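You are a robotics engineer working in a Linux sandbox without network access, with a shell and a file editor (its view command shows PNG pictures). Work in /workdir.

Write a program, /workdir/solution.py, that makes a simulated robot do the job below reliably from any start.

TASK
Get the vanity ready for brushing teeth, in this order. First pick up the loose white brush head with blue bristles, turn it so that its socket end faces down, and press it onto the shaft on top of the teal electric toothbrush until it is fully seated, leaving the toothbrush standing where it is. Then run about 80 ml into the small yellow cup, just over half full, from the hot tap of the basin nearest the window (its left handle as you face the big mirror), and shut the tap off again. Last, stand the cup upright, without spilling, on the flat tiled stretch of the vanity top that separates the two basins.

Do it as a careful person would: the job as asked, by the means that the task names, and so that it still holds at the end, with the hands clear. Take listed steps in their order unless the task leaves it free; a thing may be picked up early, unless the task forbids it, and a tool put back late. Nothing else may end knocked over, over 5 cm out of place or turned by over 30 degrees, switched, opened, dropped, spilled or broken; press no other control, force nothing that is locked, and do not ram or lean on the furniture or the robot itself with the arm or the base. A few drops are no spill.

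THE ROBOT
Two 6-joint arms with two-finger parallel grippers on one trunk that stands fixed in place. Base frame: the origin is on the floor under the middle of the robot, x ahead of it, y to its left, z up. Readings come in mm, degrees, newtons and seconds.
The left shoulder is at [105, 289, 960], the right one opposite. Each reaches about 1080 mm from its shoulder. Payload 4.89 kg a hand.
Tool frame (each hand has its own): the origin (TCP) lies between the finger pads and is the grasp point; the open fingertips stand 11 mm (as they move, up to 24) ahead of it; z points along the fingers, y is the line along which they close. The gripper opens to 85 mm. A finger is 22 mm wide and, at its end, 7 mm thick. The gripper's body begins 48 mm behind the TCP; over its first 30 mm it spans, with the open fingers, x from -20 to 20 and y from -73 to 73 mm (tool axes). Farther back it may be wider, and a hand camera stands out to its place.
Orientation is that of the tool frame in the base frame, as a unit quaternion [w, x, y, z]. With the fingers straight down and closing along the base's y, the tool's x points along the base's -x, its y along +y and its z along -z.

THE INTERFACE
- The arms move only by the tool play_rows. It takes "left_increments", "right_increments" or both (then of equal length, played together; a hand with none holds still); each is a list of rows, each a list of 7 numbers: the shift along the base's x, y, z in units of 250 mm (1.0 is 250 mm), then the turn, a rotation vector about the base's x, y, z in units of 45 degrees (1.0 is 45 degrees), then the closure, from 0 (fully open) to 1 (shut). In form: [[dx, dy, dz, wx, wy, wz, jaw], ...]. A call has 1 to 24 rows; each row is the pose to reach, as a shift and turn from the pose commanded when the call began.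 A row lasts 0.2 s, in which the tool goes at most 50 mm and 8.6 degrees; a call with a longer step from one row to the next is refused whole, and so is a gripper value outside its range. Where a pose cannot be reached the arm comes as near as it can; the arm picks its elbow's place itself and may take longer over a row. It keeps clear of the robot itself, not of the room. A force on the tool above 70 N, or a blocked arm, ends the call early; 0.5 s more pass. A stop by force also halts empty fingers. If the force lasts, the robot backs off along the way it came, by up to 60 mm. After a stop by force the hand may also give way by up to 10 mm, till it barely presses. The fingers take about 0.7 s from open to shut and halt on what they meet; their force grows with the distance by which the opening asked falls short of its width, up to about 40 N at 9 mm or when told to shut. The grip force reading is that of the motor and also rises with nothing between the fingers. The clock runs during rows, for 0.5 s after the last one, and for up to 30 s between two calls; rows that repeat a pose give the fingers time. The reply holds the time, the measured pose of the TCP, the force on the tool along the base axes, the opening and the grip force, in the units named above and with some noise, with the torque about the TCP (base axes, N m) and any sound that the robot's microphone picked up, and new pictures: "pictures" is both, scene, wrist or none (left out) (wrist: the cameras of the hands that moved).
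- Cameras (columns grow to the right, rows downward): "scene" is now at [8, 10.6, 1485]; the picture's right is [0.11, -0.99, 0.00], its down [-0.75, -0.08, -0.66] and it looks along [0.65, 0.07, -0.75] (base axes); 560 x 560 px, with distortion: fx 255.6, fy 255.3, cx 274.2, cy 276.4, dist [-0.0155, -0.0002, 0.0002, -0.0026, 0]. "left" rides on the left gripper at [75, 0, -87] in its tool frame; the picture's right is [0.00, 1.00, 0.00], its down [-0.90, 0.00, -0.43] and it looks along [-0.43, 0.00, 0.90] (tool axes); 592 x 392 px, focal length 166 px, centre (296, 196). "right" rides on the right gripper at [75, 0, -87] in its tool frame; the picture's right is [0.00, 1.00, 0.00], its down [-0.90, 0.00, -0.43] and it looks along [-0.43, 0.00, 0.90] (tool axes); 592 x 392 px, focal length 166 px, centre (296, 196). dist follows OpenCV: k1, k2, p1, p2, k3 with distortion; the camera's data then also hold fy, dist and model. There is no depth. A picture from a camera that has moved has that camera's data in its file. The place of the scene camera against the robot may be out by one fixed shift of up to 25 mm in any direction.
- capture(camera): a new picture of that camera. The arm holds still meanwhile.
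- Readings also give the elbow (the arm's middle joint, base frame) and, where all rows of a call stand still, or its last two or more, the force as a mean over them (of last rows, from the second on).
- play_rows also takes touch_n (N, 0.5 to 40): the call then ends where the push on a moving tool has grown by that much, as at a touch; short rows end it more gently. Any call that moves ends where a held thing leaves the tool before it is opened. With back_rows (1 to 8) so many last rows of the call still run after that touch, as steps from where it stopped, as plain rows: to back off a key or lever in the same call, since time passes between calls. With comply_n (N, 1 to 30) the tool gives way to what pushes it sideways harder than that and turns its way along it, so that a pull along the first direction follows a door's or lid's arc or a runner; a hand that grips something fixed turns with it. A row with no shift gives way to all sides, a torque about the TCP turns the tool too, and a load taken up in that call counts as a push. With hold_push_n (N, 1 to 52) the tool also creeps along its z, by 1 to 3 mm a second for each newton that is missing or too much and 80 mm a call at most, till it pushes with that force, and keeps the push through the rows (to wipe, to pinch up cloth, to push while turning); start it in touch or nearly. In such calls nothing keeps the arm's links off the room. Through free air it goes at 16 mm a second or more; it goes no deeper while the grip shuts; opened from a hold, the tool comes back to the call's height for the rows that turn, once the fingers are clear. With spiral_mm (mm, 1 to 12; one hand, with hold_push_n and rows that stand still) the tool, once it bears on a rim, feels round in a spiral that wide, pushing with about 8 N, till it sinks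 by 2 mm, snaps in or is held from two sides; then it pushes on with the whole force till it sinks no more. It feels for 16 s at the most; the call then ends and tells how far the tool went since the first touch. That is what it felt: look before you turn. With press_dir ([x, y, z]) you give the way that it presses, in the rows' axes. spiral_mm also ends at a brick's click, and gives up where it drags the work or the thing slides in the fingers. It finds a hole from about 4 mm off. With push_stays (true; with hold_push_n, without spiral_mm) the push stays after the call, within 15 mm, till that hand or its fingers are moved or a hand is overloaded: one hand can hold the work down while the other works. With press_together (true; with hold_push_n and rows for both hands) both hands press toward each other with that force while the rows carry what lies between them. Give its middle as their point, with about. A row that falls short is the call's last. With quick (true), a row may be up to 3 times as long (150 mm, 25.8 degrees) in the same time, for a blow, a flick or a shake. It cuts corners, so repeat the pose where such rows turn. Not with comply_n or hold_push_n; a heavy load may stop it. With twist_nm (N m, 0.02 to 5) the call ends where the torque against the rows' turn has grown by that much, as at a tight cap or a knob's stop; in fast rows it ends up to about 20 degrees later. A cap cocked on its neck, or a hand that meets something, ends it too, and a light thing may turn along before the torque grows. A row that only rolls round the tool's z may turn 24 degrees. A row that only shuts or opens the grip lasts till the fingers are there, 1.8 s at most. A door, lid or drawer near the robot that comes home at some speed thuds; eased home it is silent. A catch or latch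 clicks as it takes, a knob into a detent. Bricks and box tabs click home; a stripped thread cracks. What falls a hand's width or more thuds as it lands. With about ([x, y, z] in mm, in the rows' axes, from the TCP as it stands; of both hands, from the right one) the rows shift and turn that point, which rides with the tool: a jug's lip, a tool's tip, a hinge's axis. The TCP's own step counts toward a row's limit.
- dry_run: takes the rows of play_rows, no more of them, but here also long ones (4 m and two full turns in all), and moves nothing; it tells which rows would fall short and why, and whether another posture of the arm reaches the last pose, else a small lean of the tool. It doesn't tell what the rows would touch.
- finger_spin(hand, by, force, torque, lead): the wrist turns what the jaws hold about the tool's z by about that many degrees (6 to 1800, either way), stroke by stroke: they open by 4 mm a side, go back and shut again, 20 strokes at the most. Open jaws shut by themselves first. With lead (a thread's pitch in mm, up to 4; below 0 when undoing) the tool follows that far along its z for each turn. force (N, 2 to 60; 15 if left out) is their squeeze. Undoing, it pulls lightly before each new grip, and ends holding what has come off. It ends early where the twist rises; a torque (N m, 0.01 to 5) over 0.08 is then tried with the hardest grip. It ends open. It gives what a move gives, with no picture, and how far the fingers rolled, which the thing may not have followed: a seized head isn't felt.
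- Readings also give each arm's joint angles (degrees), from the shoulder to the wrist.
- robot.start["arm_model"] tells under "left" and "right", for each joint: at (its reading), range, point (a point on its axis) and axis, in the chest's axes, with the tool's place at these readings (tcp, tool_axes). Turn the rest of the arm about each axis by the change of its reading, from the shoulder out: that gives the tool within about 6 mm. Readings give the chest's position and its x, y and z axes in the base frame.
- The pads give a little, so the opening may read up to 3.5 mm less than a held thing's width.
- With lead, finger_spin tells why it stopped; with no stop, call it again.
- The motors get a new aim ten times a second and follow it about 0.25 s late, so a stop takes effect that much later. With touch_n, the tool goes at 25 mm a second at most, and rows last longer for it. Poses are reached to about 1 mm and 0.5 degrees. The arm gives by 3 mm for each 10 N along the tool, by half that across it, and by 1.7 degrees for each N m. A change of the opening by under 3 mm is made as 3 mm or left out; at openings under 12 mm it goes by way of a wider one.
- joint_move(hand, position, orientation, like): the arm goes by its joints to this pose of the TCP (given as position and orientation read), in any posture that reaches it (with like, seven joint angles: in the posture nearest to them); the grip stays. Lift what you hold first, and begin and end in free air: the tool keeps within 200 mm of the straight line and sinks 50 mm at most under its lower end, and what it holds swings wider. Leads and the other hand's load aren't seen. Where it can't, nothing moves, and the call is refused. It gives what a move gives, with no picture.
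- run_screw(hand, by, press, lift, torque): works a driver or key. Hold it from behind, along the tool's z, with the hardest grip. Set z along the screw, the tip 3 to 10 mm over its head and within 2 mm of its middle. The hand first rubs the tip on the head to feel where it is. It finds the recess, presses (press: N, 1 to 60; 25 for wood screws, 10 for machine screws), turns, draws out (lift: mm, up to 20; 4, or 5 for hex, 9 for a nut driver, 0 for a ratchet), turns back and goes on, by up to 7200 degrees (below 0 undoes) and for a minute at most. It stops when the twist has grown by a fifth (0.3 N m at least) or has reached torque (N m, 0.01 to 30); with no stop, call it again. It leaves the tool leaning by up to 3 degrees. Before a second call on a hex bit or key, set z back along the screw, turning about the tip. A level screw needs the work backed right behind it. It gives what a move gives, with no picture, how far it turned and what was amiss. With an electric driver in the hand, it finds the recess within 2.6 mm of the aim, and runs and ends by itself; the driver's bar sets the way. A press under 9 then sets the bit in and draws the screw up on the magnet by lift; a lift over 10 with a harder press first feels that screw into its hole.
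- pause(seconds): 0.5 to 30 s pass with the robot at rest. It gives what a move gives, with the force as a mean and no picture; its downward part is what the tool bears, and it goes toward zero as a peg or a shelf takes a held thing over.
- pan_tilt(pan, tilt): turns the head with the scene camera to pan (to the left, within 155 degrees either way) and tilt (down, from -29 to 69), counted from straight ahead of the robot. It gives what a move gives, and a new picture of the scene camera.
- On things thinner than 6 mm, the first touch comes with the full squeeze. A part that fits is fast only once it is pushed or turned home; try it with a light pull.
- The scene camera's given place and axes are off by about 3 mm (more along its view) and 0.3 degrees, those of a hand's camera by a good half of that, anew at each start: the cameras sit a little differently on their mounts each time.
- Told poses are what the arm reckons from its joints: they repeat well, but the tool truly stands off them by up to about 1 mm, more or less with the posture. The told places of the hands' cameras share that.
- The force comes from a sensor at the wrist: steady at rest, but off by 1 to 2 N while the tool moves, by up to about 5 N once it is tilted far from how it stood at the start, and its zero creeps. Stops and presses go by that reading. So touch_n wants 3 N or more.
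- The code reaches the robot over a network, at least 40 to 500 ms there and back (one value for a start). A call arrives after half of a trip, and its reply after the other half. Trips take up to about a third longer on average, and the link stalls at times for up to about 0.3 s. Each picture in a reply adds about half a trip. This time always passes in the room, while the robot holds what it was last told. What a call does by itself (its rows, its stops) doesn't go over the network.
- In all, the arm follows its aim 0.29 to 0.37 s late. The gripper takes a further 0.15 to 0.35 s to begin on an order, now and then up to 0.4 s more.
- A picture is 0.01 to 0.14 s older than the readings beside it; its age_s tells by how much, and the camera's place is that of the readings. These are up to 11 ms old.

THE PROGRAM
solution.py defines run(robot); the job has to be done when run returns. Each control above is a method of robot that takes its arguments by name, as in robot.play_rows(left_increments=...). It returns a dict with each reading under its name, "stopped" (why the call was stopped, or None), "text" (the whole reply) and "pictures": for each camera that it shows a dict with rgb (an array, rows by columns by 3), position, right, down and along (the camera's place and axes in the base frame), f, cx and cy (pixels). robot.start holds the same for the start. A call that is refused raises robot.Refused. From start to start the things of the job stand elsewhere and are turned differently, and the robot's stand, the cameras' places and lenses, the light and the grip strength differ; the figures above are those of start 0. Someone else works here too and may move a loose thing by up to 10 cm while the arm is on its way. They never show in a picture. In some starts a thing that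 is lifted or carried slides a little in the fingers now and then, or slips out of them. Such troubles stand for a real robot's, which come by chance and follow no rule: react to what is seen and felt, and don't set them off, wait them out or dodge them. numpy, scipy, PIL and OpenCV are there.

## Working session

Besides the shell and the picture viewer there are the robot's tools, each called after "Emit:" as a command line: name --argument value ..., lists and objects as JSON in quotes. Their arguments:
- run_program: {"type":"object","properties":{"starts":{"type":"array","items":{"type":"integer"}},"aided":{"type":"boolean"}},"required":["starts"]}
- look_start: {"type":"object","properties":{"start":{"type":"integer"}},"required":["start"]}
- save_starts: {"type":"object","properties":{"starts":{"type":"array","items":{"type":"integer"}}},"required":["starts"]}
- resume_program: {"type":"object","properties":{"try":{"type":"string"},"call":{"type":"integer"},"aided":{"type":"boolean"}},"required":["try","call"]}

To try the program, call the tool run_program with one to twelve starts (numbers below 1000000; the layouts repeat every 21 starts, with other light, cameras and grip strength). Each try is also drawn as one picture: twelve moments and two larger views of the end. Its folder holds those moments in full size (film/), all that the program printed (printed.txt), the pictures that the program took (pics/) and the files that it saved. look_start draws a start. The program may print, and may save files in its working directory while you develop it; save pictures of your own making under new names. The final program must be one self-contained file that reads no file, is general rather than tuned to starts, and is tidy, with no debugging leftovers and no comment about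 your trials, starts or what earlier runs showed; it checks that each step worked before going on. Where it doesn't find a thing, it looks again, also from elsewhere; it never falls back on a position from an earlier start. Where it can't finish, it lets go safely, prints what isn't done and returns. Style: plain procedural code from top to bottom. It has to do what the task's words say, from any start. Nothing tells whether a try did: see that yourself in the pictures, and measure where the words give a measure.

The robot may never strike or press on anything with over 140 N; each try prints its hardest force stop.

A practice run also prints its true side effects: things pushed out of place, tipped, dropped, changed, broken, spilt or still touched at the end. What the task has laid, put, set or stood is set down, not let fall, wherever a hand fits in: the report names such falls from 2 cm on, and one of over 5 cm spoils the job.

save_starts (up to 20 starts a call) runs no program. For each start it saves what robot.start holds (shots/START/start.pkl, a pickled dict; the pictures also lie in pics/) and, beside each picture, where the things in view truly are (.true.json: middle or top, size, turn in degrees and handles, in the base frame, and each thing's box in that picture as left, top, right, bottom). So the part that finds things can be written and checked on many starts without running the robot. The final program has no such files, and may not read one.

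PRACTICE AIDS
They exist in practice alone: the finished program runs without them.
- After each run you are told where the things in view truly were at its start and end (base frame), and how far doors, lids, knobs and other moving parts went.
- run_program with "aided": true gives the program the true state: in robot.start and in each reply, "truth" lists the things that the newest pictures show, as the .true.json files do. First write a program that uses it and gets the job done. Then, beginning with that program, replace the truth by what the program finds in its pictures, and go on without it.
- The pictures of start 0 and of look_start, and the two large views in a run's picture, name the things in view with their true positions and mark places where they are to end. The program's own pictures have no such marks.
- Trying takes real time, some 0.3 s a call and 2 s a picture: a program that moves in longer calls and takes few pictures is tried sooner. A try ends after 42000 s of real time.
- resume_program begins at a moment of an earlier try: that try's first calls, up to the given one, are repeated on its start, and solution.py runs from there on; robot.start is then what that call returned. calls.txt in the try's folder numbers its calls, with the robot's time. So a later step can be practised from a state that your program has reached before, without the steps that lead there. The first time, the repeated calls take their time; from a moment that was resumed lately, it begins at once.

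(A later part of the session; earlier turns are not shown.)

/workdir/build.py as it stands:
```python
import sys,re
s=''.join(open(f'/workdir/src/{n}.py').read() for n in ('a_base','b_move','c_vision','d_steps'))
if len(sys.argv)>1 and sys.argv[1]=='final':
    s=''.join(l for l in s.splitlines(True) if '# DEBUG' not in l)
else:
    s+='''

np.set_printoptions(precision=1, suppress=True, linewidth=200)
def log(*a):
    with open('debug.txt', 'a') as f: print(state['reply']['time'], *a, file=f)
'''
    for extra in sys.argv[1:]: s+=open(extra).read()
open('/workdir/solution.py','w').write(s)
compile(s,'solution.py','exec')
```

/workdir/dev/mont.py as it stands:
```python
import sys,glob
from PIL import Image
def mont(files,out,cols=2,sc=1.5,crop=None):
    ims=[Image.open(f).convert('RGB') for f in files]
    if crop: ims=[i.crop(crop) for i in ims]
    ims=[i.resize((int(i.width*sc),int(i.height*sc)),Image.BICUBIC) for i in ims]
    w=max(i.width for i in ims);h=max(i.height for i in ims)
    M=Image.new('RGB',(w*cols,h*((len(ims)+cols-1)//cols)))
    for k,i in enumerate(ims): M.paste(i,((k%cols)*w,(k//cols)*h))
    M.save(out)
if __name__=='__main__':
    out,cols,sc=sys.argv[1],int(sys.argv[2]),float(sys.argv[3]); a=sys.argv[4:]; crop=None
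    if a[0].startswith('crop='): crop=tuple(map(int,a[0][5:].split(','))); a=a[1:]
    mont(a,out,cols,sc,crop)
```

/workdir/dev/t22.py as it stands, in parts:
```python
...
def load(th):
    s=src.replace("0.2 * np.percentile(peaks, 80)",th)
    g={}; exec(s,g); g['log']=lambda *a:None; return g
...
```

Emit:
run_program --starts '[200,201,202,203,204,205,206,207,208,209,210,211]'

```text
start 200: the program ran to its end; ended at 224 s after 138 calls; force stops 0; side effects: none; picture: runs/033_start200/film.png
truly, at the start (base frame, mm): electric toothbrush middle [511.0, 123.0, 996.0], turned -160.0 degrees; rinse cup middle [793.0, 149.0, 948.0], turned -76.0 degrees; vanity top top [670.0, -60.0, 913.0], turned 0.0 degrees; grey cleaning cloth middle [479.0, 337.0, 926.0], its own corners [[375.0, 253.0, 867.0], [620.0, 289.0, 933.0], [617.0, 368.0, 895.0], [363.0, 414.0, 874.0]], 36% lying open; orange cleaning cloth middle [577.0, -101.0, 945.0], its own corners [[544.0, -234.0, 916.0], [692.0, -111.0, 916.0], [634.0, -11.0, 916.0], [444.0, -50.0, 916.0]], 57% lying open; worn toothbrush head middle [565.0, 187.0, 920.0], turned 90.0 degrees
truly, at the end (base frame, mm): electric toothbrush middle [510.0, 123.0, 996.0], turned -160.0 degrees; rinse cup middle [816.0, 138.0, 948.0], turned -91.0 degrees; vanity top top [670.0, -60.0, 913.0], turned 0.0 degrees; worn toothbrush head middle [509.0, 121.0, 1098.0], turned -39.0 degrees; orange cleaning cloth middle [577.0, -101.0, 945.0], its own corners [[544.0, -234.0, 916.0], [692.0, -111.0, 916.0], [634.0, -11.0, 916.0], [444.0, -50.0, 916.0]], 57% lying open; grey cleaning cloth middle [479.0, 337.0, 926.0], its own corners [[375.0, 253.0, 867.0], [620.0, 289.0, 933.0], [617.0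, 368.0, 895.0], [363.0, 414.0, 874.0]], 36% lying open; dish soap bottle lid middle [762.0, -312.0, 1107.0], turned to -0.0 degrees (shut 0.0, open 150.0)
truly, parts that move: dish soap bottle lid turns from 0 (shut) to 150 (open) degrees: -0 at the start, -0 to -0 on the way, -0 at the end; window side cold tap turns from 0 (shut) to 80 (open) degrees: 0 at the start, 0 to 0 on the way, 0 at the end; window side hot tap turns from 0 (shut) to 80 (open) degrees: 0 at the start, 0 to 8.5 on the way, 0 at the end; electric toothbrush start button slides from 0 (shut) to 2 (open) mm: -0 at the start, -0 to -0 on the way, -0 at the end; window side drain stopper slides from 0 (shut) to 8 (open) mm: 0 at the start, 0 to 0 on the way, 0 at the end; window side top vanity drawer slides from 0 (shut) to 350 (open) mm: 0 at the start, 0 to 0 on the way, 0 at the end; window side drain lift rod slides from 0 (shut) to 24 (open) mm: -0 at the start, -0 to -0 on the way, -0 at the end
The cup holds about 83 ml.
Done.

start 201: the program ran to its end; ended at 294 s after 165 calls; force stops 0; side effects: none; picture: runs/033_start201/film.png
truly, at the start (base frame, mm): electric toothbrush middle [550.0, 135.0, 996.0], turned -66.0 degrees; rinse cup middle [838.0, 160.0, 948.0], turned 115.0 degrees; orange cleaning cloth middle [627.0, -1.0, 945.0], its own corners [[594.0, -134.0, 916.0], [742.0, -11.0, 916.0], [684.0, 89.0, 916.0], [494.0, 50.0, 916.0]], 57% lying open; worn toothbrush head middle [615.0, 287.0, 920.0], turned 90.0 degrees; grey cleaning cloth middle [529.0, 437.0, 926.0], its own corners [[425.0, 353.0, 867.0], [670.0, 389.0, 933.0], [667.0, 468.0, 895.0], [413.0, 514.0, 874.0]], 36% lying open
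truly, at the end (base frame, mm): electric toothbrush middle [550.0, 134.0, 996.0], turned -66.0 degrees; rinse cup middle [862.0, 236.0, 948.0], turned 115.0 degrees; vanity top top [720.0, 40.0, 913.0], turned 0.0 degrees; worn toothbrush head middle [548.0, 132.0, 1098.0], turned -36.0 degrees; orange cleaning cloth middle [627.0, -1.0, 945.0], its own corners [[594.0, -134.0, 916.0], [742.0, -11.0, 916.0], [684.0, 89.0, 916.0], [494.0, 50.0, 916.0]], 57% lying open; grey cleaning cloth middle [529.0, 437.0, 926.0], its own corners [[425.0, 353.0, 867.0], [670.0, 389.0, 933.0], [667.0, 468.0, 895.0], [413.0, 514.0, 874.0]], 36% lying open
truly, parts that move: window side cold tap turns from 0 (shut) to 80 (open) degrees: 0 at the start, 0 to 0 on the way, 0 at the end; window side drain stopper slides from 0 (shut) to 8 (open) mm: 0 at the start, 0 to 0 on the way, 0 at the end; electric toothbrush start button slides from 0 (shut) to 2 (open) mm: -0 at the start, -0 to -0 on the way, -0 at the end; window side top vanity drawer slides from 0 (shut) to 350 (open) mm: 0 at the start, 0 to 0 on the way, 0 at the end; dish soap bottle lid turns from 0 (shut) to 150 (open) degrees: -0 at the start, -0 to -0 on the way, -0 at the end; window side drain lift rod slides from 0 (shut) to 24 (open) mm: -0 at the start, -0 to -0 on the way, -0 at the end; window side hot tap turns from 0 (shut) to 80 (open) degrees: 0 at the start, 0 to 8.2 on the way, 0 at the end
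The cup holds about 81 ml.
Done.

start 202: the program ran to its end; ended at 303 s after 165 calls; force stops 0; side effects: none; picture: runs/033_start202/film.png
truly, at the start (base frame, mm): electric toothbrush middle [569.0, 87.0, 996.0], turned -109.0 degrees; rinse cup middle [797.0, 99.0, 948.0], turned 0.0 degrees; vanity top top [670.0, -60.0, 913.0], turned 0.0 degrees; orange cleaning cloth middle [577.0, -101.0, 945.0], its own corners [[544.0, -234.0, 916.0], [692.0, -111.0, 916.0], [634.0, -11.0, 916.0], [444.0, -50.0, 916.0]], 57% lying open; grey cleaning cloth middle [479.0, 337.0, 926.0], its own corners [[375.0, 253.0, 867.0], [620.0, 289.0, 933.0], [617.0, 368.0, 895.0], [363.0, 414.0, 874.0]], 36% lying open; worn toothbrush head middle [565.0, 187.0, 920.0], turned 90.0 degrees
truly, at the end (base frame, mm): electric toothbrush middle [569.0, 87.0, 996.0], turned -110.0 degrees; rinse cup middle [816.0, 135.0, 948.0], turned -15.0 degrees; vanity top top [670.0, -60.0, 913.0], turned 0.0 degrees; worn toothbrush head middle [567.0, 85.0, 1098.0], turned -37.0 degrees; orange cleaning cloth middle [577.0, -101.0, 945.0], its own corners [[544.0, -234.0, 916.0], [692.0, -111.0, 916.0], [634.0, -11.0, 916.0], [444.0, -50.0, 916.0]], 57% lying open; grey cleaning cloth middle [479.0, 337.0, 926.0], its own corners [[375.0, 253.0, 867.0], [620.0, 289.0, 933.0], [617.0, 368.0, 895.0], [363.0, 414.0, 874.0]], 36% lying open; dish soap bottle lid middle [755.0, -312.0, 1107.0], turned to -0.0 degrees (shut 0.0, open 150.0)
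truly, parts that move: dish soap bottle lid turns from 0 (shut) to 150 (open) degrees: -0 at the start, -0 to -0 on the way, -0 at the end; window side cold tap turns from 0 (shut) to 80 (open) degrees: 0 at the start, 0 to 0 on the way, 0 at the end; window side hot tap turns from 0 (shut) to 80 (open) degrees: 0 at the start, 0 to 12.5 on the way, 0 at the end; electric toothbrush start button slides from 0 (shut) to 2 (open) mm: -0 at the start, -0 to -0 on the way, -0 at the end; window side drain lift rod slides from 0 (shut) to 24 (open) mm: -0 at the start, -0 to -0 on the way, -0 at the end; window side drain stopper slides from 0 (shut) to 8 (open) mm: 0 at the start, 0 to 0 on the way, 0 at the end; window side top vanity drawer slides from 0 (shut) to 350 (open) mm: 0 at the start, 0 to 0 on the way, 0 at the end
Trouble: there is no room for the hand at the head
Trouble: the cup is no longer where it was
The cup holds about 81 ml.
Done.

start 203: the program ran to its end; ended at 484 s after 270 calls; force stops 0; side effects: none; picture: runs/033_start203/film.png
truly, at the start (base frame, mm): electric toothbrush middle [700.0, 195.0, 996.0], turned -11.0 degrees; rinse cup middle [757.0, 83.0, 948.0], turned -162.0 degrees; vanity top top [670.0, -60.0, 913.0], turned 0.0 degrees; grey cleaning cloth middle [479.0, 337.0, 926.0], its own corners [[375.0, 253.0, 867.0], [620.0, 289.0, 933.0], [617.0, 368.0, 895.0], [363.0, 414.0, 874.0]], 36% lying open; orange cleaning cloth middle [577.0, -101.0, 945.0], its own corners [[544.0, -234.0, 916.0], [692.0, -111.0, 916.0], [634.0, -11.0, 916.0], [444.0, -50.0, 916.0]], 57% lying open; worn toothbrush head middle [565.0, 187.0, 920.0], turned 90.0 degrees
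truly, at the end (base frame, mm): electric toothbrush middle [700.0, 195.0, 996.0], turned -11.0 degrees; rinse cup middle [635.0, 134.0, 948.0], turned 128.0 degrees; vanity top top [670.0, -60.0, 913.0], turned 0.0 degrees; worn toothbrush head middle [699.0, 193.0, 1098.0], turned -38.0 degrees; electric toothbrush start button middle [697.0, 179.0, 1013.0], slid to -0.0 (shut 0.0, open 2.0); orange cleaning cloth middle [577.0, -101.0, 945.0], its own corners [[544.0, -234.0, 916.0], [692.0, -111.0, 916.0], [634.0, -11.0, 916.0], [444.0, -50.0, 916.0]], 57% lying open; grey cleaning cloth middle [479.0, 337.0, 926.0], its own corners [[375.0, 253.0, 867.0], [620.0, 289.0, 933.0], [617.0, 368.0, 895.0], [363.0, 414.0, 874.0]], 36% lying open
truly, parts that move: window side cold tap turns from 0 (shut) to 80 (open) degrees: 0 at the start, 0 to 0 on the way, 0 at the end; window side hot tap turns from 0 (shut) to 80 (open) degrees: 0 at the start, 0 to 10.5 on the way, 0 at the end; electric toothbrush start button slides from 0 (shut) to 2 (open) mm: -0 at the start, -0 to -0 on the way, -0 at the end; window side drain stopper slides from 0 (shut) to 8 (open) mm: 0 at the start, 0 to 0 on the way, 0 at the end; window side top vanity drawer slides from 0 (shut) to 350 (open) mm: 0 at the start, 0 to 0 on the way, 0 at the end; window side drain lift rod slides from 0 (shut) to 24 (open) mm: -0 at the start, -0 to -0 on the way, -0 at the end; dish soap bottle lid turns from 0 (shut) to 150 (open) degrees: -0 at the start, -0 to -0 on the way, -0 at the end
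Trouble: the cup is no longer where it was
Trouble: the cup is no longer where it was
Trouble: the cup is no longer where it was
Trouble: the cup is no longer where it was
Trouble: the cup is no longer where it was
The cup holds about 77 ml.
Done.

start 204: the program ran to its end; ended at 267 s after 174 calls; force stops 0; side effects: none; picture: runs/033_start204/film.png
truly, at the start (base frame, mm): electric toothbrush middle [762.0, -50.0, 996.0], turned 96.0 degrees; rinse cup middle [826.0, 122.0, 948.0], turned -119.0 degrees; vanity top top [720.0, -60.0, 913.0], turned 0.0 degrees; grey cleaning cloth middle [529.0, 337.0, 926.0], its own corners [[425.0, 253.0, 867.0], [670.0, 289.0, 933.0], [667.0, 368.0, 895.0], [413.0, 414.0, 874.0]], 36% lying open; worn toothbrush head middle [615.0, 187.0, 920.0], turned 90.0 degrees; measuring tub lid middle [524.0, -938.0, 1118.0], turned -60.0 degrees
truly, at the end (base frame, mm): electric toothbrush middle [761.0, -50.0, 996.0], turned 97.0 degrees; rinse cup middle [867.0, 135.0, 948.0], turned -134.0 degrees; vanity top top [720.0, -60.0, 913.0], turned 0.0 degrees; worn toothbrush head middle [759.0, -52.0, 1098.0], turned -48.0 degrees; electric toothbrush start button middle [777.0, -48.0, 1013.0], slid to -0.0 (shut 0.0, open 2.0); orange cleaning cloth middle [627.0, -101.0, 945.0], its own corners [[594.0, -234.0, 916.0], [742.0, -111.0, 916.0], [684.0, -11.0, 916.0], [494.0, -50.0, 916.0]], 57% lying open; grey cleaning cloth middle [529.0, 337.0, 926.0], its own corners [[425.0, 253.0, 867.0], [670.0, 289.0, 933.0], [667.0, 368.0, 895.0], [413.0, 414.0, 874.0]], 36% lying open
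truly, parts that move: window side cold tap turns from 0 (shut) to 80 (open) degrees: 0 at the start, 0 to 0 on the way, 0 at the end; window side hot tap turns from 0 (shut) to 80 (open) degrees: 0 at the start, 0 to 10 on the way, 0 at the end; window side drain stopper slides from 0 (shut) to 8 (open) mm: 0 at the start, 0 to 0 on the way, 0 at the end; window side top vanity drawer slides from 0 (shut) to 350 (open) mm: 0 at the start, 0 to 0 on the way, 0 at the end; dish soap bottle lid turns from 0 (shut) to 150 (open) degrees: -0 at the start, -0 to -0 on the way, -0 at the end; electric toothbrush start button slides from 0 (shut) to 2 (open) mm: -0 at the start, -0 to -0 on the way, -0 at the end; window side drain lift rod slides from 0 (shut) to 24 (open) mm: -0 at the start, -0 to -0 on the way, -0 at the end
The cup holds about 84 ml.
Done.

start 205: the program ran to its end; ended at 236 s after 149 calls; force stops 0; side effects: none; picture: runs/033_start205/film.png
truly, at the start (base frame, mm): electric toothbrush middle [632.0, 23.0, 996.0], turned -68.0 degrees; rinse cup middle [830.0, 58.0, 948.0], turned 12.0 degrees; vanity top top [720.0, -60.0, 913.0], turned 0.0 degrees; orange cleaning cloth middle [627.0, -101.0, 945.0], its own corners [[594.0, -234.0, 916.0], [742.0, -111.0, 916.0], [684.0, -11.0, 916.0], [494.0, -50.0, 916.0]], 57% lying open; grey cleaning cloth middle [529.0, 337.0, 926.0], its own corners [[425.0, 253.0, 867.0], [670.0, 289.0, 933.0], [667.0, 368.0, 895.0], [413.0, 414.0, 874.0]], 36% lying open; worn toothbrush head middle [615.0, 187.0, 920.0], turned 90.0 degrees
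truly, at the end (base frame, mm): electric toothbrush middle [632.0, 22.0, 996.0], turned -68.0 degrees; rinse cup middle [865.0, 136.0, 948.0], turned -4.0 degrees; vanity top top [720.0, -60.0, 913.0], turned 0.0 degrees; worn toothbrush head middle [630.0, 21.0, 1098.0], turned -38.0 degrees; orange cleaning cloth middle [627.0, -101.0, 945.0], its own corners [[594.0, -234.0, 916.0], [742.0, -111.0, 916.0], [684.0, -11.0, 916.0], [494.0, -50.0, 916.0]], 57% lying open; grey cleaning cloth middle [529.0, 337.0, 926.0], its own corners [[425.0, 253.0, 867.0], [670.0, 289.0, 933.0], [667.0, 368.0, 895.0], [413.0, 414.0, 874.0]], 36% lying open; dish soap bottle lid middle [810.0, -312.0, 1107.0], turned to -0.0 degrees (shut 0.0, open 150.0)
truly, parts that move: dish soap bottle lid turns from 0 (shut) to 150 (open) degrees: -0 at the start, -0 to -0 on the way, -0 at the end; window side cold tap turns from 0 (shut) to 80 (open) degrees: 0 at the start, 0 to 0 on the way, 0 at the end; window side hot tap turns from 0 (shut) to 80 (open) degrees: 0 at the start, 0 to 10.7 on the way, 0 at the end; window side drain stopper slides from 0 (shut) to 8 (open) mm: 0 at the start, 0 to 0 on the way, 0 at the end; electric toothbrush start button slides from 0 (shut) to 2 (open) mm: -0 at the start, -0 to -0 on the way, -0 at the end; window side top vanity drawer slides from 0 (shut) to 350 (open) mm: 0 at the start, 0 to 0 on the way, 0 at the end; window side drain lift rod slides from 0 (shut) to 24 (open) mm: -0 at the start, -0 to -0 on the way, -0 at the end
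Trouble: the cup is no longer where it was
The cup holds about 77 ml.
Done.

start 206: the program ran to its end; ended at 229 s after 148 calls; force stops 0; side effects: none; picture: runs/033_start206/film.png
truly, at the start (base frame, mm): electric toothbrush middle [779.0, -21.0, 996.0], turned 49.0 degrees; rinse cup middle [862.0, 227.0, 948.0], turned -32.0 degrees; vanity top top [720.0, -60.0, 913.0], turned 0.0 degrees; grey cleaning cloth middle [529.0, 337.0, 926.0], its own corners [[425.0, 253.0, 867.0], [670.0, 289.0, 933.0], [667.0, 368.0, 895.0], [413.0, 414.0, 874.0]], 36% lying open; worn toothbrush head middle [615.0, 187.0, 920.0], turned 90.0 degrees
truly, at the end (base frame, mm): electric toothbrush middle [779.0, -21.0, 996.0], turned 49.0 degrees; rinse cup middle [863.0, 137.0, 948.0], turned -46.0 degrees; vanity top top [720.0, -60.0, 913.0], turned 0.0 degrees; worn toothbrush head middle [778.0, -23.0, 1098.0], turned -25.0 degrees; orange cleaning cloth middle [627.0, -101.0, 945.0], its own corners [[594.0, -234.0, 916.0], [742.0, -111.0, 916.0], [684.0, -11.0, 916.0], [494.0, -50.0, 916.0]], 57% lying open; grey cleaning cloth middle [529.0, 337.0, 926.0], its own corners [[425.0, 253.0, 867.0], [670.0, 289.0, 933.0], [667.0, 368.0, 895.0], [413.0, 414.0, 874.0]], 36% lying open
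truly, parts that move: window side cold tap turns from 0 (shut) to 80 (open) degrees: 0 at the start, 0 to 0 on the way, 0 at the end; window side hot tap turns from 0 (shut) to 80 (open) degrees: 0 at the start, 0 to 11.6 on the way, 0 at the end; window side drain stopper slides from 0 (shut) to 8 (open) mm: 0 at the start, 0 to 0 on the way, 0 at the end; window side top vanity drawer slides from 0 (shut) to 350 (open) mm: 0 at the start, 0 to 0 on the way, 0 at the end; dish soap bottle lid turns from 0 (shut) to 150 (open) degrees: -0 at the start, -0 to -0 on the way, -0 at the end; window side drain lift rod slides from 0 (shut) to 24 (open) mm: -0 at the start, -0 to -0 on the way, -0 at the end
The cup holds about 83 ml.
Done.

start 207: the program ran to its end; ended at 209 s after 131 calls; force stops 0; side effects: none; picture: runs/033_start207/film.png
truly, at the start (base frame, mm): electric toothbrush middle [531.0, 106.0, 996.0], turned -128.0 degrees; rinse cup middle [721.0, 174.0, 948.0], turned 146.0 degrees; vanity top top [720.0, -60.0, 913.0], turned 0.0 degrees; grey cleaning cloth middle [529.0, 337.0, 926.0], its own corners [[425.0, 253.0, 867.0], [670.0, 289.0, 933.0], [667.0, 368.0, 895.0], [413.0, 414.0, 874.0]], 36% lying open; orange cleaning cloth middle [627.0, -101.0, 945.0], its own corners [[594.0, -234.0, 916.0], [742.0, -111.0, 916.0], [684.0, -11.0, 916.0], [494.0, -50.0, 916.0]], 57% lying open; worn toothbrush head middle [615.0, 187.0, 920.0], turned 90.0 degrees
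truly, at the end (base frame, mm): electric toothbrush middle [531.0, 106.0, 996.0], turned -128.0 degrees; rinse cup middle [867.0, 135.0, 948.0], turned 145.0 degrees; vanity top top [720.0, -60.0, 913.0], turned 0.0 degrees; worn toothbrush head middle [530.0, 104.0, 1098.0], turned -38.0 degrees; orange cleaning cloth middle [627.0, -101.0, 945.0], its own corners [[594.0, -234.0, 916.0], [742.0, -111.0, 916.0], [684.0, -11.0, 916.0], [494.0, -50.0, 916.0]], 57% lying open; grey cleaning cloth middle [529.0, 337.0, 926.0], its own corners [[425.0, 253.0, 867.0], [670.0, 289.0, 933.0], [667.0, 368.0, 895.0], [413.0, 414.0, 874.0]], 36% lying open
truly, parts that move: window side cold tap turns from 0 (shut) to 80 (open) degrees: 0 at the start, 0 to 0 on the way, 0 at the end; window side hot tap turns from 0 (shut) to 80 (open) degrees: 0 at the start, 0 to 9.9 on the way, 0 at the end; electric toothbrush start button slides from 0 (shut) to 2 (open) mm: -0 at the start, -0 to -0 on the way, -0 at the end; window side drain stopper slides from 0 (shut) to 8 (open) mm: 0 at the start, 0 to 0 on the way, 0 at the end; window side top vanity drawer slides from 0 (shut) to 350 (open) mm: 0 at the start, 0 to 0 on the way, 0 at the end; dish soap bottle lid turns from 0 (shut) to 150 (open) degrees: -0 at the start, -0 to -0 on the way, -0 at the end; window side drain lift rod slides from 0 (shut) to 24 (open) mm: -0 at the start, -0 to -0 on the way, -0 at the end
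The cup holds about 78 ml.
Done.

start 208: the program ran to its end; ended at 295 s after 156 calls; force stops 0; side effects: none; picture: runs/033_start208/film.png
truly, at the start (base frame, mm): electric toothbrush middle [507.0, 80.0, 996.0], turned 77.0 degrees; rinse cup middle [797.0, 47.0, 948.0], turned 102.0 degrees; vanity top top [720.0, -60.0, 913.0], turned 0.0 degrees; grey cleaning cloth middle [529.0, 337.0, 926.0], its own corners [[425.0, 253.0, 867.0], [670.0, 289.0, 933.0], [667.0, 368.0, 895.0], [413.0, 414.0, 874.0]], 36% lying open; orange cleaning cloth middle [627.0, -101.0, 945.0], its own corners [[594.0, -234.0, 916.0], [742.0, -111.0, 916.0], [684.0, -11.0, 916.0], [494.0, -50.0, 916.0]], 57% lying open; worn toothbrush head middle [615.0, 187.0, 920.0], turned 90.0 degrees
truly, at the end (base frame, mm): electric toothbrush middle [508.0, 80.0, 996.0], turned 77.0 degrees; rinse cup middle [864.0, 142.0, 948.0], turned 94.0 degrees; vanity top top [720.0, -60.0, 913.0], turned 0.0 degrees; worn toothbrush head middle [507.0, 78.0, 1098.0], turned -25.0 degrees; orange cleaning cloth middle [627.0, -101.0, 945.0], its own corners [[594.0, -234.0, 916.0], [742.0, -111.0, 916.0], [684.0, -11.0, 916.0], [494.0, -50.0, 916.0]], 57% lying open; grey cleaning cloth middle [529.0, 337.0, 926.0], its own corners [[425.0, 253.0, 867.0], [670.0, 289.0, 933.0], [667.0, 368.0, 895.0], [413.0, 414.0, 874.0]], 36% lying open; dish soap bottle lid middle [777.0, -352.0, 1107.0], turned to -0.0 degrees (shut 0.0, open 150.0)
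truly, parts that move: dish soap bottle lid turns from 0 (shut) to 150 (open) degrees: -0 at the start, -0 to -0 on the way, -0 at the end; window side cold tap turns from 0 (shut) to 80 (open) degrees: 0 at the start, 0 to 0 on the way, 0 at the end; window side hot tap turns from 0 (shut) to 80 (open) degrees: 0 at the start, 0 to 9.2 on the way, 0 at the end; electric toothbrush start button slides from 0 (shut) to 2 (open) mm: -0 at the start, -0 to -0 on the way, -0 at the end; window side drain stopper slides from 0 (shut) to 8 (open) mm: 0 at the start, 0 to 0 on the way, 0 at the end; window side top vanity drawer slides from 0 (shut) to 350 (open) mm: 0 at the start, 0 to 0 on the way, 0 at the end; window side drain lift rod slides from 0 (shut) to 24 (open) mm: -0 at the start, -0 to -0 on the way, -0 at the end
The cup holds about 81 ml.
Done.

start 209: the program ran to its end; ended at 257 s after 130 calls; force stops 0; side effects: none; picture: runs/033_start209/film.png
truly, at the start (base frame, mm): electric toothbrush middle [446.0, 132.0, 996.0], turned 58.0 degrees; rinse cup middle [799.0, 42.0, 948.0], turned 172.0 degrees; vanity top top [670.0, -60.0, 913.0], turned 0.0 degrees; orange cleaning cloth middle [577.0, -101.0, 945.0], its own corners [[544.0, -234.0, 916.0], [692.0, -111.0, 916.0], [634.0, -11.0, 916.0], [444.0, -50.0, 916.0]], 57% lying open; grey cleaning cloth middle [479.0, 337.0, 926.0], its own corners [[375.0, 253.0, 867.0], [620.0, 289.0, 933.0], [617.0, 368.0, 895.0], [363.0, 414.0, 874.0]], 36% lying open; worn toothbrush head middle [565.0, 187.0, 920.0], turned 90.0 degrees; dish soap bottle lid middle [644.0, -312.0, 1107.0], turned to -0.0 degrees (shut 0.0, open 150.0)
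truly, at the end (base frame, mm): electric toothbrush middle [445.0, 132.0, 996.0], turned 59.0 degrees; rinse cup middle [819.0, 136.0, 948.0], turned 173.0 degrees; vanity top top [670.0, -60.0, 913.0], turned 0.0 degrees; worn toothbrush head middle [443.0, 131.0, 1098.0], turned -66.0 degrees; dish soap bottle lid middle [644.0, -312.0, 1107.0], turned to -0.0 degrees (shut 0.0, open 150.0); dish soap bottle middle [645.0, -312.0, 1008.0], turned -62.0 degrees; orange cleaning cloth middle [577.0, -101.0, 945.0], its own corners [[544.0, -234.0, 916.0], [692.0, -111.0, 916.0], [634.0, -11.0, 916.0], [444.0, -50.0, 916.0]], 57% lying open; grey cleaning cloth middle [479.0, 337.0, 926.0], its own corners [[375.0, 253.0, 867.0], [620.0, 289.0, 933.0], [617.0, 368.0, 895.0], [363.0, 414.0, 874.0]], 36% lying open
truly, parts that move: dish soap bottle lid turns from 0 (shut) to 150 (open) degrees: -0 at the start, -0 to -0 on the way, -0 at the end; window side cold tap turns from 0 (shut) to 80 (open) degrees: 0 at the start, 0 to 0 on the way, 0 at the end; window side hot tap turns from 0 (shut) to 80 (open) degrees: 0 at the start, 0 to 10 on the way, 0 at the end; electric toothbrush start button slides from 0 (shut) to 2 (open) mm: -0 at the start, -0 to -0 on the way, -0 at the end; window side drain stopper slides from 0 (shut) to 8 (open) mm: 0 at the start, 0 to 0 on the way, 0 at the end; window side top vanity drawer slides from 0 (shut) to 350 (open) mm: 0 at the start, 0 to 0 on the way, 0 at the end; window side drain lift rod slides from 0 (shut) to 24 (open) mm: -0 at the start, -0 to -0 on the way, -0 at the end
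The cup holds about 83 ml.
Done.

start 210: the program ran to its end; ended at 245 s after 150 calls; force stops 0; side effects: none; picture: runs/033_start210/film.png
truly, at the start (base frame, mm): electric toothbrush middle [688.0, 89.0, 996.0], turned 119.0 degrees; rinse cup middle [775.0, 161.0, 948.0], turned 59.0 degrees; vanity top top [720.0, -60.0, 913.0], turned 0.0 degrees; dish soap bottle lid middle [694.0, -312.0, 1107.0], turned to -0.0 degrees (shut 0.0, open 150.0); dish soap bottle middle [695.0, -312.0, 1008.0], turned -62.0 degrees; grey cleaning cloth middle [529.0, 337.0, 926.0], its own corners [[425.0, 253.0, 867.0], [670.0, 289.0, 933.0], [667.0, 368.0, 895.0], [413.0, 414.0, 874.0]], 36% lying open
truly, at the end (base frame, mm): electric toothbrush middle [688.0, 89.0, 996.0], turned 119.0 degrees; rinse cup middle [863.0, 135.0, 948.0], turned 76.0 degrees; vanity top top [720.0, -60.0, 913.0], turned 0.0 degrees; worn toothbrush head middle [687.0, 87.0, 1098.0], turned -38.0 degrees; electric toothbrush start button middle [702.0, 96.0, 1013.0], slid to -0.0 (shut 0.0, open 2.0); dish soap bottle lid middle [694.0, -312.0, 1107.0], turned to -0.0 degrees (shut 0.0, open 150.0); orange cleaning cloth middle [627.0, -101.0, 945.0], its own corners [[594.0, -234.0, 916.0], [742.0, -111.0, 916.0], [684.0, -11.0, 916.0], [494.0, -50.0, 916.0]], 57% lying open; grey cleaning cloth middle [529.0, 337.0, 926.0], its own corners [[425.0, 253.0, 867.0], [670.0, 289.0, 933.0], [667.0, 368.0, 895.0], [413.0, 414.0, 874.0]], 36% lying open; dish soap bottle middle [695.0, -312.0, 1008.0], turned -62.0 degrees
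truly, parts that move: dish soap bottle lid turns from 0 (shut) to 150 (open) degrees: -0 at the start, -0 to -0 on the way, -0 at the end; window side cold tap turns from 0 (shut) to 80 (open) degrees: 0 at the start, 0 to 0 on the way, 0 at the end; window side hot tap turns from 0 (shut) to 80 (open) degrees: 0 at the start, 0 to 12.2 on the way, 0 at the end; electric toothbrush start button slides from 0 (shut) to 2 (open) mm: -0 at the start, -0 to -0 on the way, -0 at the end; window side drain stopper slides from 0 (shut) to 8 (open) mm: 0 at the start, 0 to 0 on the way, 0 at the end; window side top vanity drawer slides from 0 (shut) to 350 (open) mm: 0 at the start, 0 to 0 on the way, 0 at the end; window side drain lift rod slides from 0 (shut) to 24 (open) mm: -0 at the start, -0 to -0 on the way, -0 at the end
The cup holds about 85 ml.
Done.

start 211: the program ran to its end; ended at 235 s after 143 calls; force stops 0; side effects: none; picture: runs/033_start211/film.png
truly, at the start (base frame, mm): electric toothbrush middle [572.0, 113.0, 996.0], turned -102.0 degrees; rinse cup middle [837.0, 278.0, 948.0], turned 31.0 degrees; vanity top top [720.0, 40.0, 913.0], turned 0.0 degrees; grey cleaning cloth middle [529.0, 437.0, 926.0], its own corners [[425.0, 353.0, 867.0], [670.0, 389.0, 933.0], [667.0, 468.0, 895.0], [413.0, 514.0, 874.0]], 36% lying open; measuring tub lid middle [524.0, -838.0, 1118.0], turned -60.0 degrees; dish soap bottle lid middle [777.0, -244.0, 1107.0], turned to -0.0 degrees (shut 0.0, open 150.0); measuring tub middle [524.0, -838.0, 1013.0], turned -60.0 degrees; dish soap bottle middle [778.0, -244.0, 1008.0], turned -62.0 degrees
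truly, at the end (base frame, mm): electric toothbrush middle [572.0, 112.0, 996.0], turned -100.0 degrees; rinse cup middle [864.0, 233.0, 948.0], turned 47.0 degrees; vanity top top [720.0, 40.0, 913.0], turned 0.0 degrees; worn toothbrush head middle [570.0, 110.0, 1098.0], turned -29.0 degrees; orange cleaning cloth middle [627.0, -1.0, 945.0], its own corners [[594.0, -134.0, 916.0], [742.0, -11.0, 916.0], [684.0, 89.0, 916.0], [494.0, 50.0, 916.0]], 57% lying open; grey cleaning cloth middle [529.0, 437.0, 926.0], its own corners [[425.0, 353.0, 867.0], [670.0, 389.0, 933.0], [667.0, 468.0, 895.0], [413.0, 514.0, 874.0]], 36% lying open; dish soap bottle lid middle [777.0, -244.0, 1107.0], turned to -0.0 degrees (shut 0.0, open 150.0)
truly, parts that move: dish soap bottle lid turns from 0 (shut) to 150 (open) degrees: -0 at the start, -0 to -0 on the way, -0 at the end; window side cold tap turns from 0 (shut) to 80 (open) degrees: 0 at the start, 0 to 0 on the way, 0 at the end; electric toothbrush start button slides from 0 (shut) to 2 (open) mm: -0 at the start, -0 to -0 on the way, -0 at the end; window side drain stopper slides from 0 (shut) to 8 (open) mm: 0 at the start, 0 to 0 on the way, 0 at the end; window side top vanity drawer slides from 0 (shut) to 350 (open) mm: 0 at the start, 0 to 0 on the way, 0 at the end; window side drain lift rod slides from 0 (shut) to 24 (open) mm: -0 at the start, -0 to -0 on the way, -0 at the end; window side hot tap turns from 0 (shut) to 80 (open) degrees: 0 at the start, 0 to 8.4 on the way, 0 at the end
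The cup holds about 82 ml.
Done.
```

View /workdir/runs/033_start203/film.png

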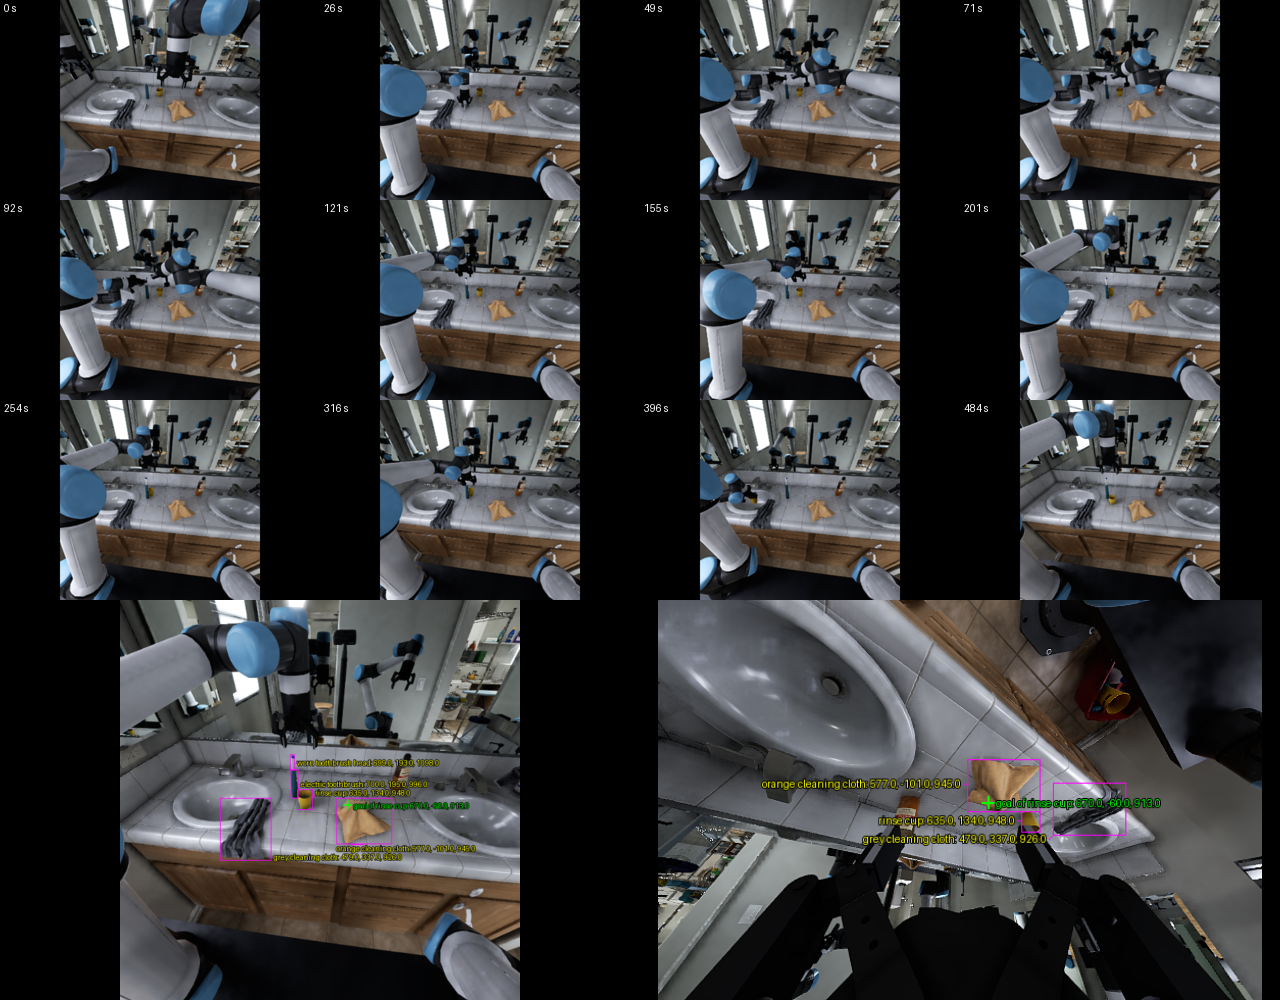

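```bash
cd /workdir && ls runs/033_start203/pics/*.png | xargs -n1 basename | tr '\n' ' '; echo; ls runs/033_start202/pics/*.png | xargs -n1 basename | tr '\n' ' '; python build.py >/dev/null; cp solution.py /tmp/dbg_solution.py; python build.py final; cat > dev/t23.py <<'EOF'
import sys,re,glob,json,os
import numpy as np
from PIL import Image
g={}; exec(open('/tmp/dbg_solution.py').read(),g); g['log']=lambda *a:None
d=sys.argv[1]
def view(p):
    j=json.load(open(p[:-4]+'.json')); j['rgb']=np.array(Image.open(p).convert('RGB')); return g['prepared'](j)
P=sorted(glob.glob(d+'/pics/*_left.png'))
g['world']['vanity']=g['see_vanity'](view(P[1])); print(g['world'])
for p in P[2:]:
    v=view(p)
    r=[]
    pts=g['solid'](g['CUP_OUTLINE'])
    for blob in g['blobs'](g['colour_mask'](v,'yellow'),40)[:1]:
        st=g['onto_level'](v,g['middle_of'](blob),913+38)
        pl,sc=g['climb'](lambda xy:g['overlap'](v,blob,pts+[*xy,913]),st[:2],(5,5))
        r=[pl.round(1),round(sc,2)]
    print(os.path.basename(p)[:3],v['position'].round(0),v['axes'][2].round(2),*r)
EOF
python dev/t23.py runs/033_start203
```

```text
000_left.png 000_right.png 000_scene.png 005_left.png 007_left.png 010_left.png 011_right.png 014_left.png 018_left.png 020_left.png 032_right.png 034_right.png 037_right.png 040_left.png 091_right.png 095_left.png 097_left.png 100_left.png 102_left.png 105_left.png 108_left.png 120_left.png 125_left.png 127_left.png 133_left.png 135_left.png 137_left.png 140_left.png 142_left.png 146_left.png 152_left.png 154_left.png 156_left.png 159_left.png 161_left.png 165_left.png 167_left.png 173_left.png 175_left.png 177_left.png 179_left.png 182_left.png 185_left.png 187_left.png 193_left.png 195_left.png 198_left.png 200_left.png 202_left.png 206_left.png 211_left.png 213_left.png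 216_left.png 218_left.png 220_left.png 222_left.png 226_left.png 228_left.png 240_left.png 242_left.png 244_left.png 247_left.png 250_left.png 252_left.png 260_left.png 271_left.png 275_left.png 281_left.png 283_left.png 294_left.png 297_left.png 299_left.png 305_left.png 311_left.png 
000_left.png 000_right.png 000_scene.png 005_left.png 008_left.png 010_left.png 011_right.png 015_left.png 017_left.png 025_left.png 029_left.png 031_left.png 042_right.png 044_right.png 047_right.png 049_right.png 053_left.png 070_right.png 074_left.png 077_left.png 079_left.png 082_left.png 085_left.png 097_left.png 110_left.png 113_left.png 115_left.png 121_left.png 124_left.png 126_left.png 128_left.png 132_left.png 134_left.png 142_left.png 151_left.png 155_left.png 158_left.png 165_left.png 167_left.png 179_left.png 182_left.png 184_left.png 190_left.png 196_left.png {'vanity': array([660.7, 519. ,  -0.1])}
007 [ 466.  129. 1330.] [ 0.5 -0.  -0.9] [751.7  80. ] 0.93
010 [ 620.  119. 1286.] [ 0.7 -0.  -0.7] [750.7  80.4] 0.95
014 [ 467.  128. 1330.] [ 0.5  0.  -0.9] [750.5  81.1] 0.93
018 [ 518.  189. 1142.] [ 0.2  0.  -1. ] [754.9  75.8] 0.32
020 [ 522.  190. 1078.] [ 0.2 -0.  -1. ] [681.2 133.2] 0.03
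040 [ 616.  284. 1079.] [ 0.7 -0.7  0.2] [748.7  82.9] 0.58
095 [ 619.  118. 1286.] [ 0.7  0.  -0.7] [764.2  72.9] 0.46
097 [ 564.  119. 1248.] [ 0.4 -0.  -0.9] [752.9  79.7] 0.94
100 [ 644.  -49. 1184.] [ 0.7  0.  -0.7] [751.5  80.5] 0.97
102 [ 564.   81. 1154.] [ 0.7 -0.  -0.7] [751.2  80.4] 0.95
105 [ 644.  211. 1183.] [ 0.7 -0.  -0.7] [752.1  80. ] 0.96
108 [ 686.  571. 1216.] [ 0.7 -0.  -0.7]
120 [ 685.  568. 1216.] [ 0.7  0.  -0.7]
125 [ 608.   95. 1112.] [ 0.8 -0.1 -0.6] [751.   80.6] 0.96
127 [ 631.   93. 1062.] [ 0.8 -0.1 -0.6] [745.5 168.9] 0.96
133 [ 618.  115. 1286.] [ 0.7  0.  -0.7] [745.8 166.1] 0.94
135 [ 640.   40. 1183.] [ 0.7 -0.  -0.7] [745.4 167.8] 0.95
137 [ 559.  170. 1154.] [ 0.7 -0.  -0.7] [746.9 166. ] 0.75
140 [ 639.  300. 1183.] [ 0.7 -0.  -0.7] [751.  168.8] 0.78
142 [ 639.  169. 1243.] [ 0.7 -0.  -0.7] [746.3 165.9] 0.88
146 [ 742.  195. 1174.] [ 0.  -0.2 -1. ] [750.6 171.8] 0.83
152 [ 619.  116. 1287.] [ 0.7 -0.  -0.7] [746.2 166.5] 0.9
154 [ 645.   41. 1183.] [ 0.7 -0.  -0.7] [745.8 167.6] 0.95
156 [ 645.  302. 1183.] [ 0.7 -0.  -0.7] [749.5 169.5] 0.81
159 [ 645.  171. 1244.] [ 0.7 -0.  -0.7] [754.6 160.1] 0.56
161 [ 556.   42. 1183.] [ 0.7 -0.  -0.7] [745.5 166.8] 0.95
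165 [ 751.  146. 1174.] [-0.   0.1 -1. ] [749.9 171.6] 0.94
167 [ 750.  176. 1126.] [-0.   0.1 -1. ] [751.  171.4] 0.85
173 [ 619.  116. 1286.] [ 0.7 -0.  -0.7] [746.3 167. ] 0.93
175 [ 641.   41. 1183.] [ 0.7 -0.  -0.7] [745.2 167.6] 0.95
177 [ 562.  171. 1154.] [ 0.7 -0.  -0.7] [747.6 165.4] 0.74
179 [ 642.  300. 1183.] [ 0.7  0.  -0.7] [750.7 169.7] 0.8
182 [ 641.  170. 1243.] [ 0.7  0.  -0.7] [747.2 165.7] 0.86
185 [ 750.  146. 1173.] [-0.   0.1 -1. ] [749.1 171.7] 0.95
187 [ 749.  176. 1126.] [-0.   0.1 -1. ] [751.3 171.8] 0.75
193 [ 618.  115. 1287.] [ 0.7 -0.  -0.7] [746.6 166.3] 0.91
195 [ 644.   41. 1183.] [ 0.7 -0.  -0.7] [745.5 167.3] 0.96
198 [ 564.  172. 1154.] [ 0.7 -0.  -0.7] [747.4 166. ] 0.75
200 [ 643.  300. 1183.] [ 0.7  0.  -0.7] [750.3 168.8] 0.81
202 [ 644.  170. 1243.] [ 0.7  0.  -0.7] [746.8 166.6] 0.92
206 [ 742.  195. 1173.] [ 0.  -0.2 -1. ] [751.3 172.3] 0.79
211 [ 618.  115. 1287.] [ 0.7  0.  -0.7] [746.5 166.8] 0.94
213 [ 641.   40. 1184.] [ 0.7  0.  -0.7] [745.7 167.9] 0.95
216 [ 561.  170. 1153.] [ 0.7  0.  -0.7] [746.6 166.1] 0.76
218 [ 641.  301. 1183.] [ 0.7  0.  -0.7] [751.9 171.3] 0.72
220 [ 641.  170. 1244.] [ 0.7  0.  -0.7] [746.8 166.2] 0.91
222 [ 551.   41. 1183.] [ 0.7  0.  -0.7] [745.5 166.6] 0.94
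226 [ 750.  145. 1174.] [-0.   0.1 -1. ] [749.1 172.5] 0.95
228 [ 749.  177. 1126.] [-0.   0.1 -1. ] [750.6 171.2] 0.91
240 [ 619.  115. 1286.] [ 0.7 -0.  -0.7] [743.3  72.2] 0.95
242 [ 634.  -58. 1183.] [ 0.7 -0.  -0.7] [742.8  71.4] 0.96
244 [ 554.   74. 1153.] [ 0.7 -0.  -0.7] [743.9  72.1] 0.94
247 [ 634.  204. 1183.] [ 0.7 -0.  -0.7] [744.6  71.9] 0.96
250 [ 601.   86. 1112.] [ 0.8 -0.1 -0.6] [743.4  73. ] 0.96
252 [ 624.   85. 1062.] [ 0.8 -0.1 -0.6] [743.7  73.1] 0.95
260 [538. 531. 987.] [ 0.8 -0.  -0.6] [623.7 530.3] 0.4
271 [539. 531. 988.] [ 0.8 -0.  -0.6] [624.6 530.5] 0.4
275 [539. 531. 987.] [ 0.8 -0.  -0.6] [624.3 530.6] 0.4
281 [ 720.  365. 1112.] [ 0.6 -0.4 -0.6] [836.7 281.2] 0.96
283 [ 685.  568. 1216.] [ 0.7  0.  -0.7] [838.1 275.3] 0.96
294 [ 685.  568. 1217.] [ 0.7 -0.  -0.7] [837.9 276.2] 0.96
297 [ 703.  327. 1111.] [ 0.7 -0.3 -0.6] [836.4 280. ] 0.96
299 [ 724.  322. 1062.] [ 0.7 -0.3 -0.6] [836.6 280.1] 0.96
305 [ 738.  318. 1045.] [ 0.7 -0.3 -0.6] [844.2 276.9] 0.74
311 [ 494.  184. 1112.] [ 0.7 -0.3 -0.6] [629.7 133.7] 0.97
```

```bash
cd /workdir && P=runs/033_start203/pics; python dev/mont.py /tmp/a.png 4 1.3 crop=176,60,416,300 $P/146_left.png $P/165_left.png $P/167_left.png $P/185_left.png $P/187_left.png $P/206_left.png $P/226_left.png $P/228_left.png; python dev/t23.py runs/033_start202 | head -8
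```

```text
{'vanity': array([662.6, 521.9,   0. ])}
008 [ 470.  131. 1331.] [ 0.5 -0.  -0.9] [795.1  97.8] 0.94
010 [ 622.  121. 1287.] [ 0.7  0.  -0.7] [794.3  98.1] 0.97
015 [ 470.  131. 1331.] [ 0.5  0.  -0.9] [793.8  98.1] 0.95
017 [ 622.  121. 1286.] [ 0.7  0.  -0.7] [794.6  98.1] 0.96
025 [ 567.  371. 1305.] [ 0.7  0.  -0.8] [793.2  97. ] 0.96
029 [ 522.  187. 1143.] [ 0.2 -0.  -1. ]
031 [ 526.  190. 1078.] [ 0.2 -0.  -1. ]
```

View /tmp/a.png

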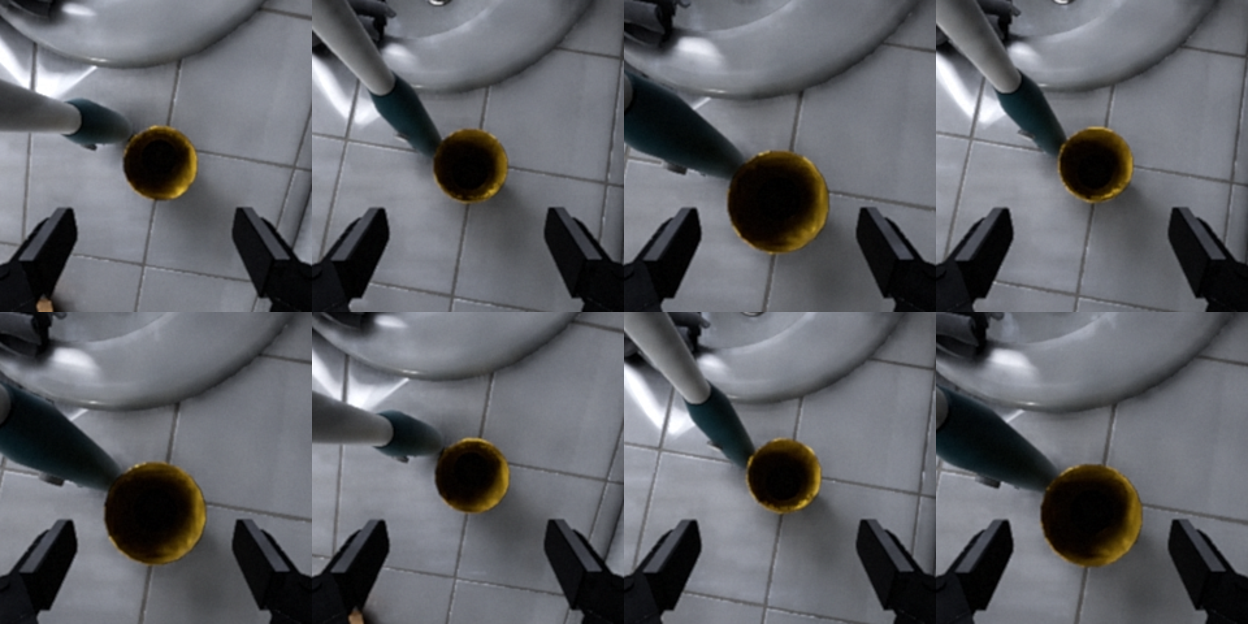

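```bash
cd /workdir && cat > dev/t24.py <<'EOF'
import sys,re,glob,json,os
import numpy as np, cv2
from PIL import Image
g={}; exec(open('/tmp/dbg_solution.py').read(),g); g['log']=lambda *a:None
def view(p):
    j=json.load(open(p[:-4]+'.json')); j['rgb']=np.array(Image.open(p).convert('RGB')); return g['prepared'](j)
tiles=[]
for n in (146,167,187,206):
    v=view(f'runs/033_start203/pics/{n}_left.png')
    rgb=cv2.GaussianBlur(v['rgb'],(0,0),0.6); h,s,val=cv2.split(cv2.cvtColor(rgb,cv2.COLOR_RGB2HSV))
    m=g['colour_mask'](v,'yellow')
    im=np.clip(255*(v['rgb']/255)**0.5,0,255).astype(np.uint8); im2=im.copy(); im2[m]=(0,255,0)
    tiles.append(np.vstack([im[140:270,240:360],im2[140:270,240:360]]))
    if n==187:
        np.set_printoptions(precision=2,linewidth=220)
        print(h[215,252:340:4].round()); print(s[215,252:340:4]); print(val[215,252:340:4].round())
Image.fromarray(cv2.resize(np.hstack(tiles),None,fx=2.4,fy=2.4,interpolation=cv2.INTER_NEAREST)).save('/tmp/a.png')
EOF
python dev/t24.py
```

```text
[  0.  32.  20.  18.  17.  17.  16.  11. 339. 283.  85.  35.  31. 352. 357.  22.  27.  30.  40.  43.  43.  39.]
[0.01 0.2  0.94 0.94 0.93 0.94 0.75 0.38 0.26 0.43 0.9  0.77 0.92 0.41 0.41 0.86 0.91 1.   0.95 0.85 0.76 0.04]
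[130.  81.  14.  13.  12.   6.   7.   4.   1.   1.   2.   2.   2.   3.   2.   6.  13.  23.  68. 133. 145. 105.]
```

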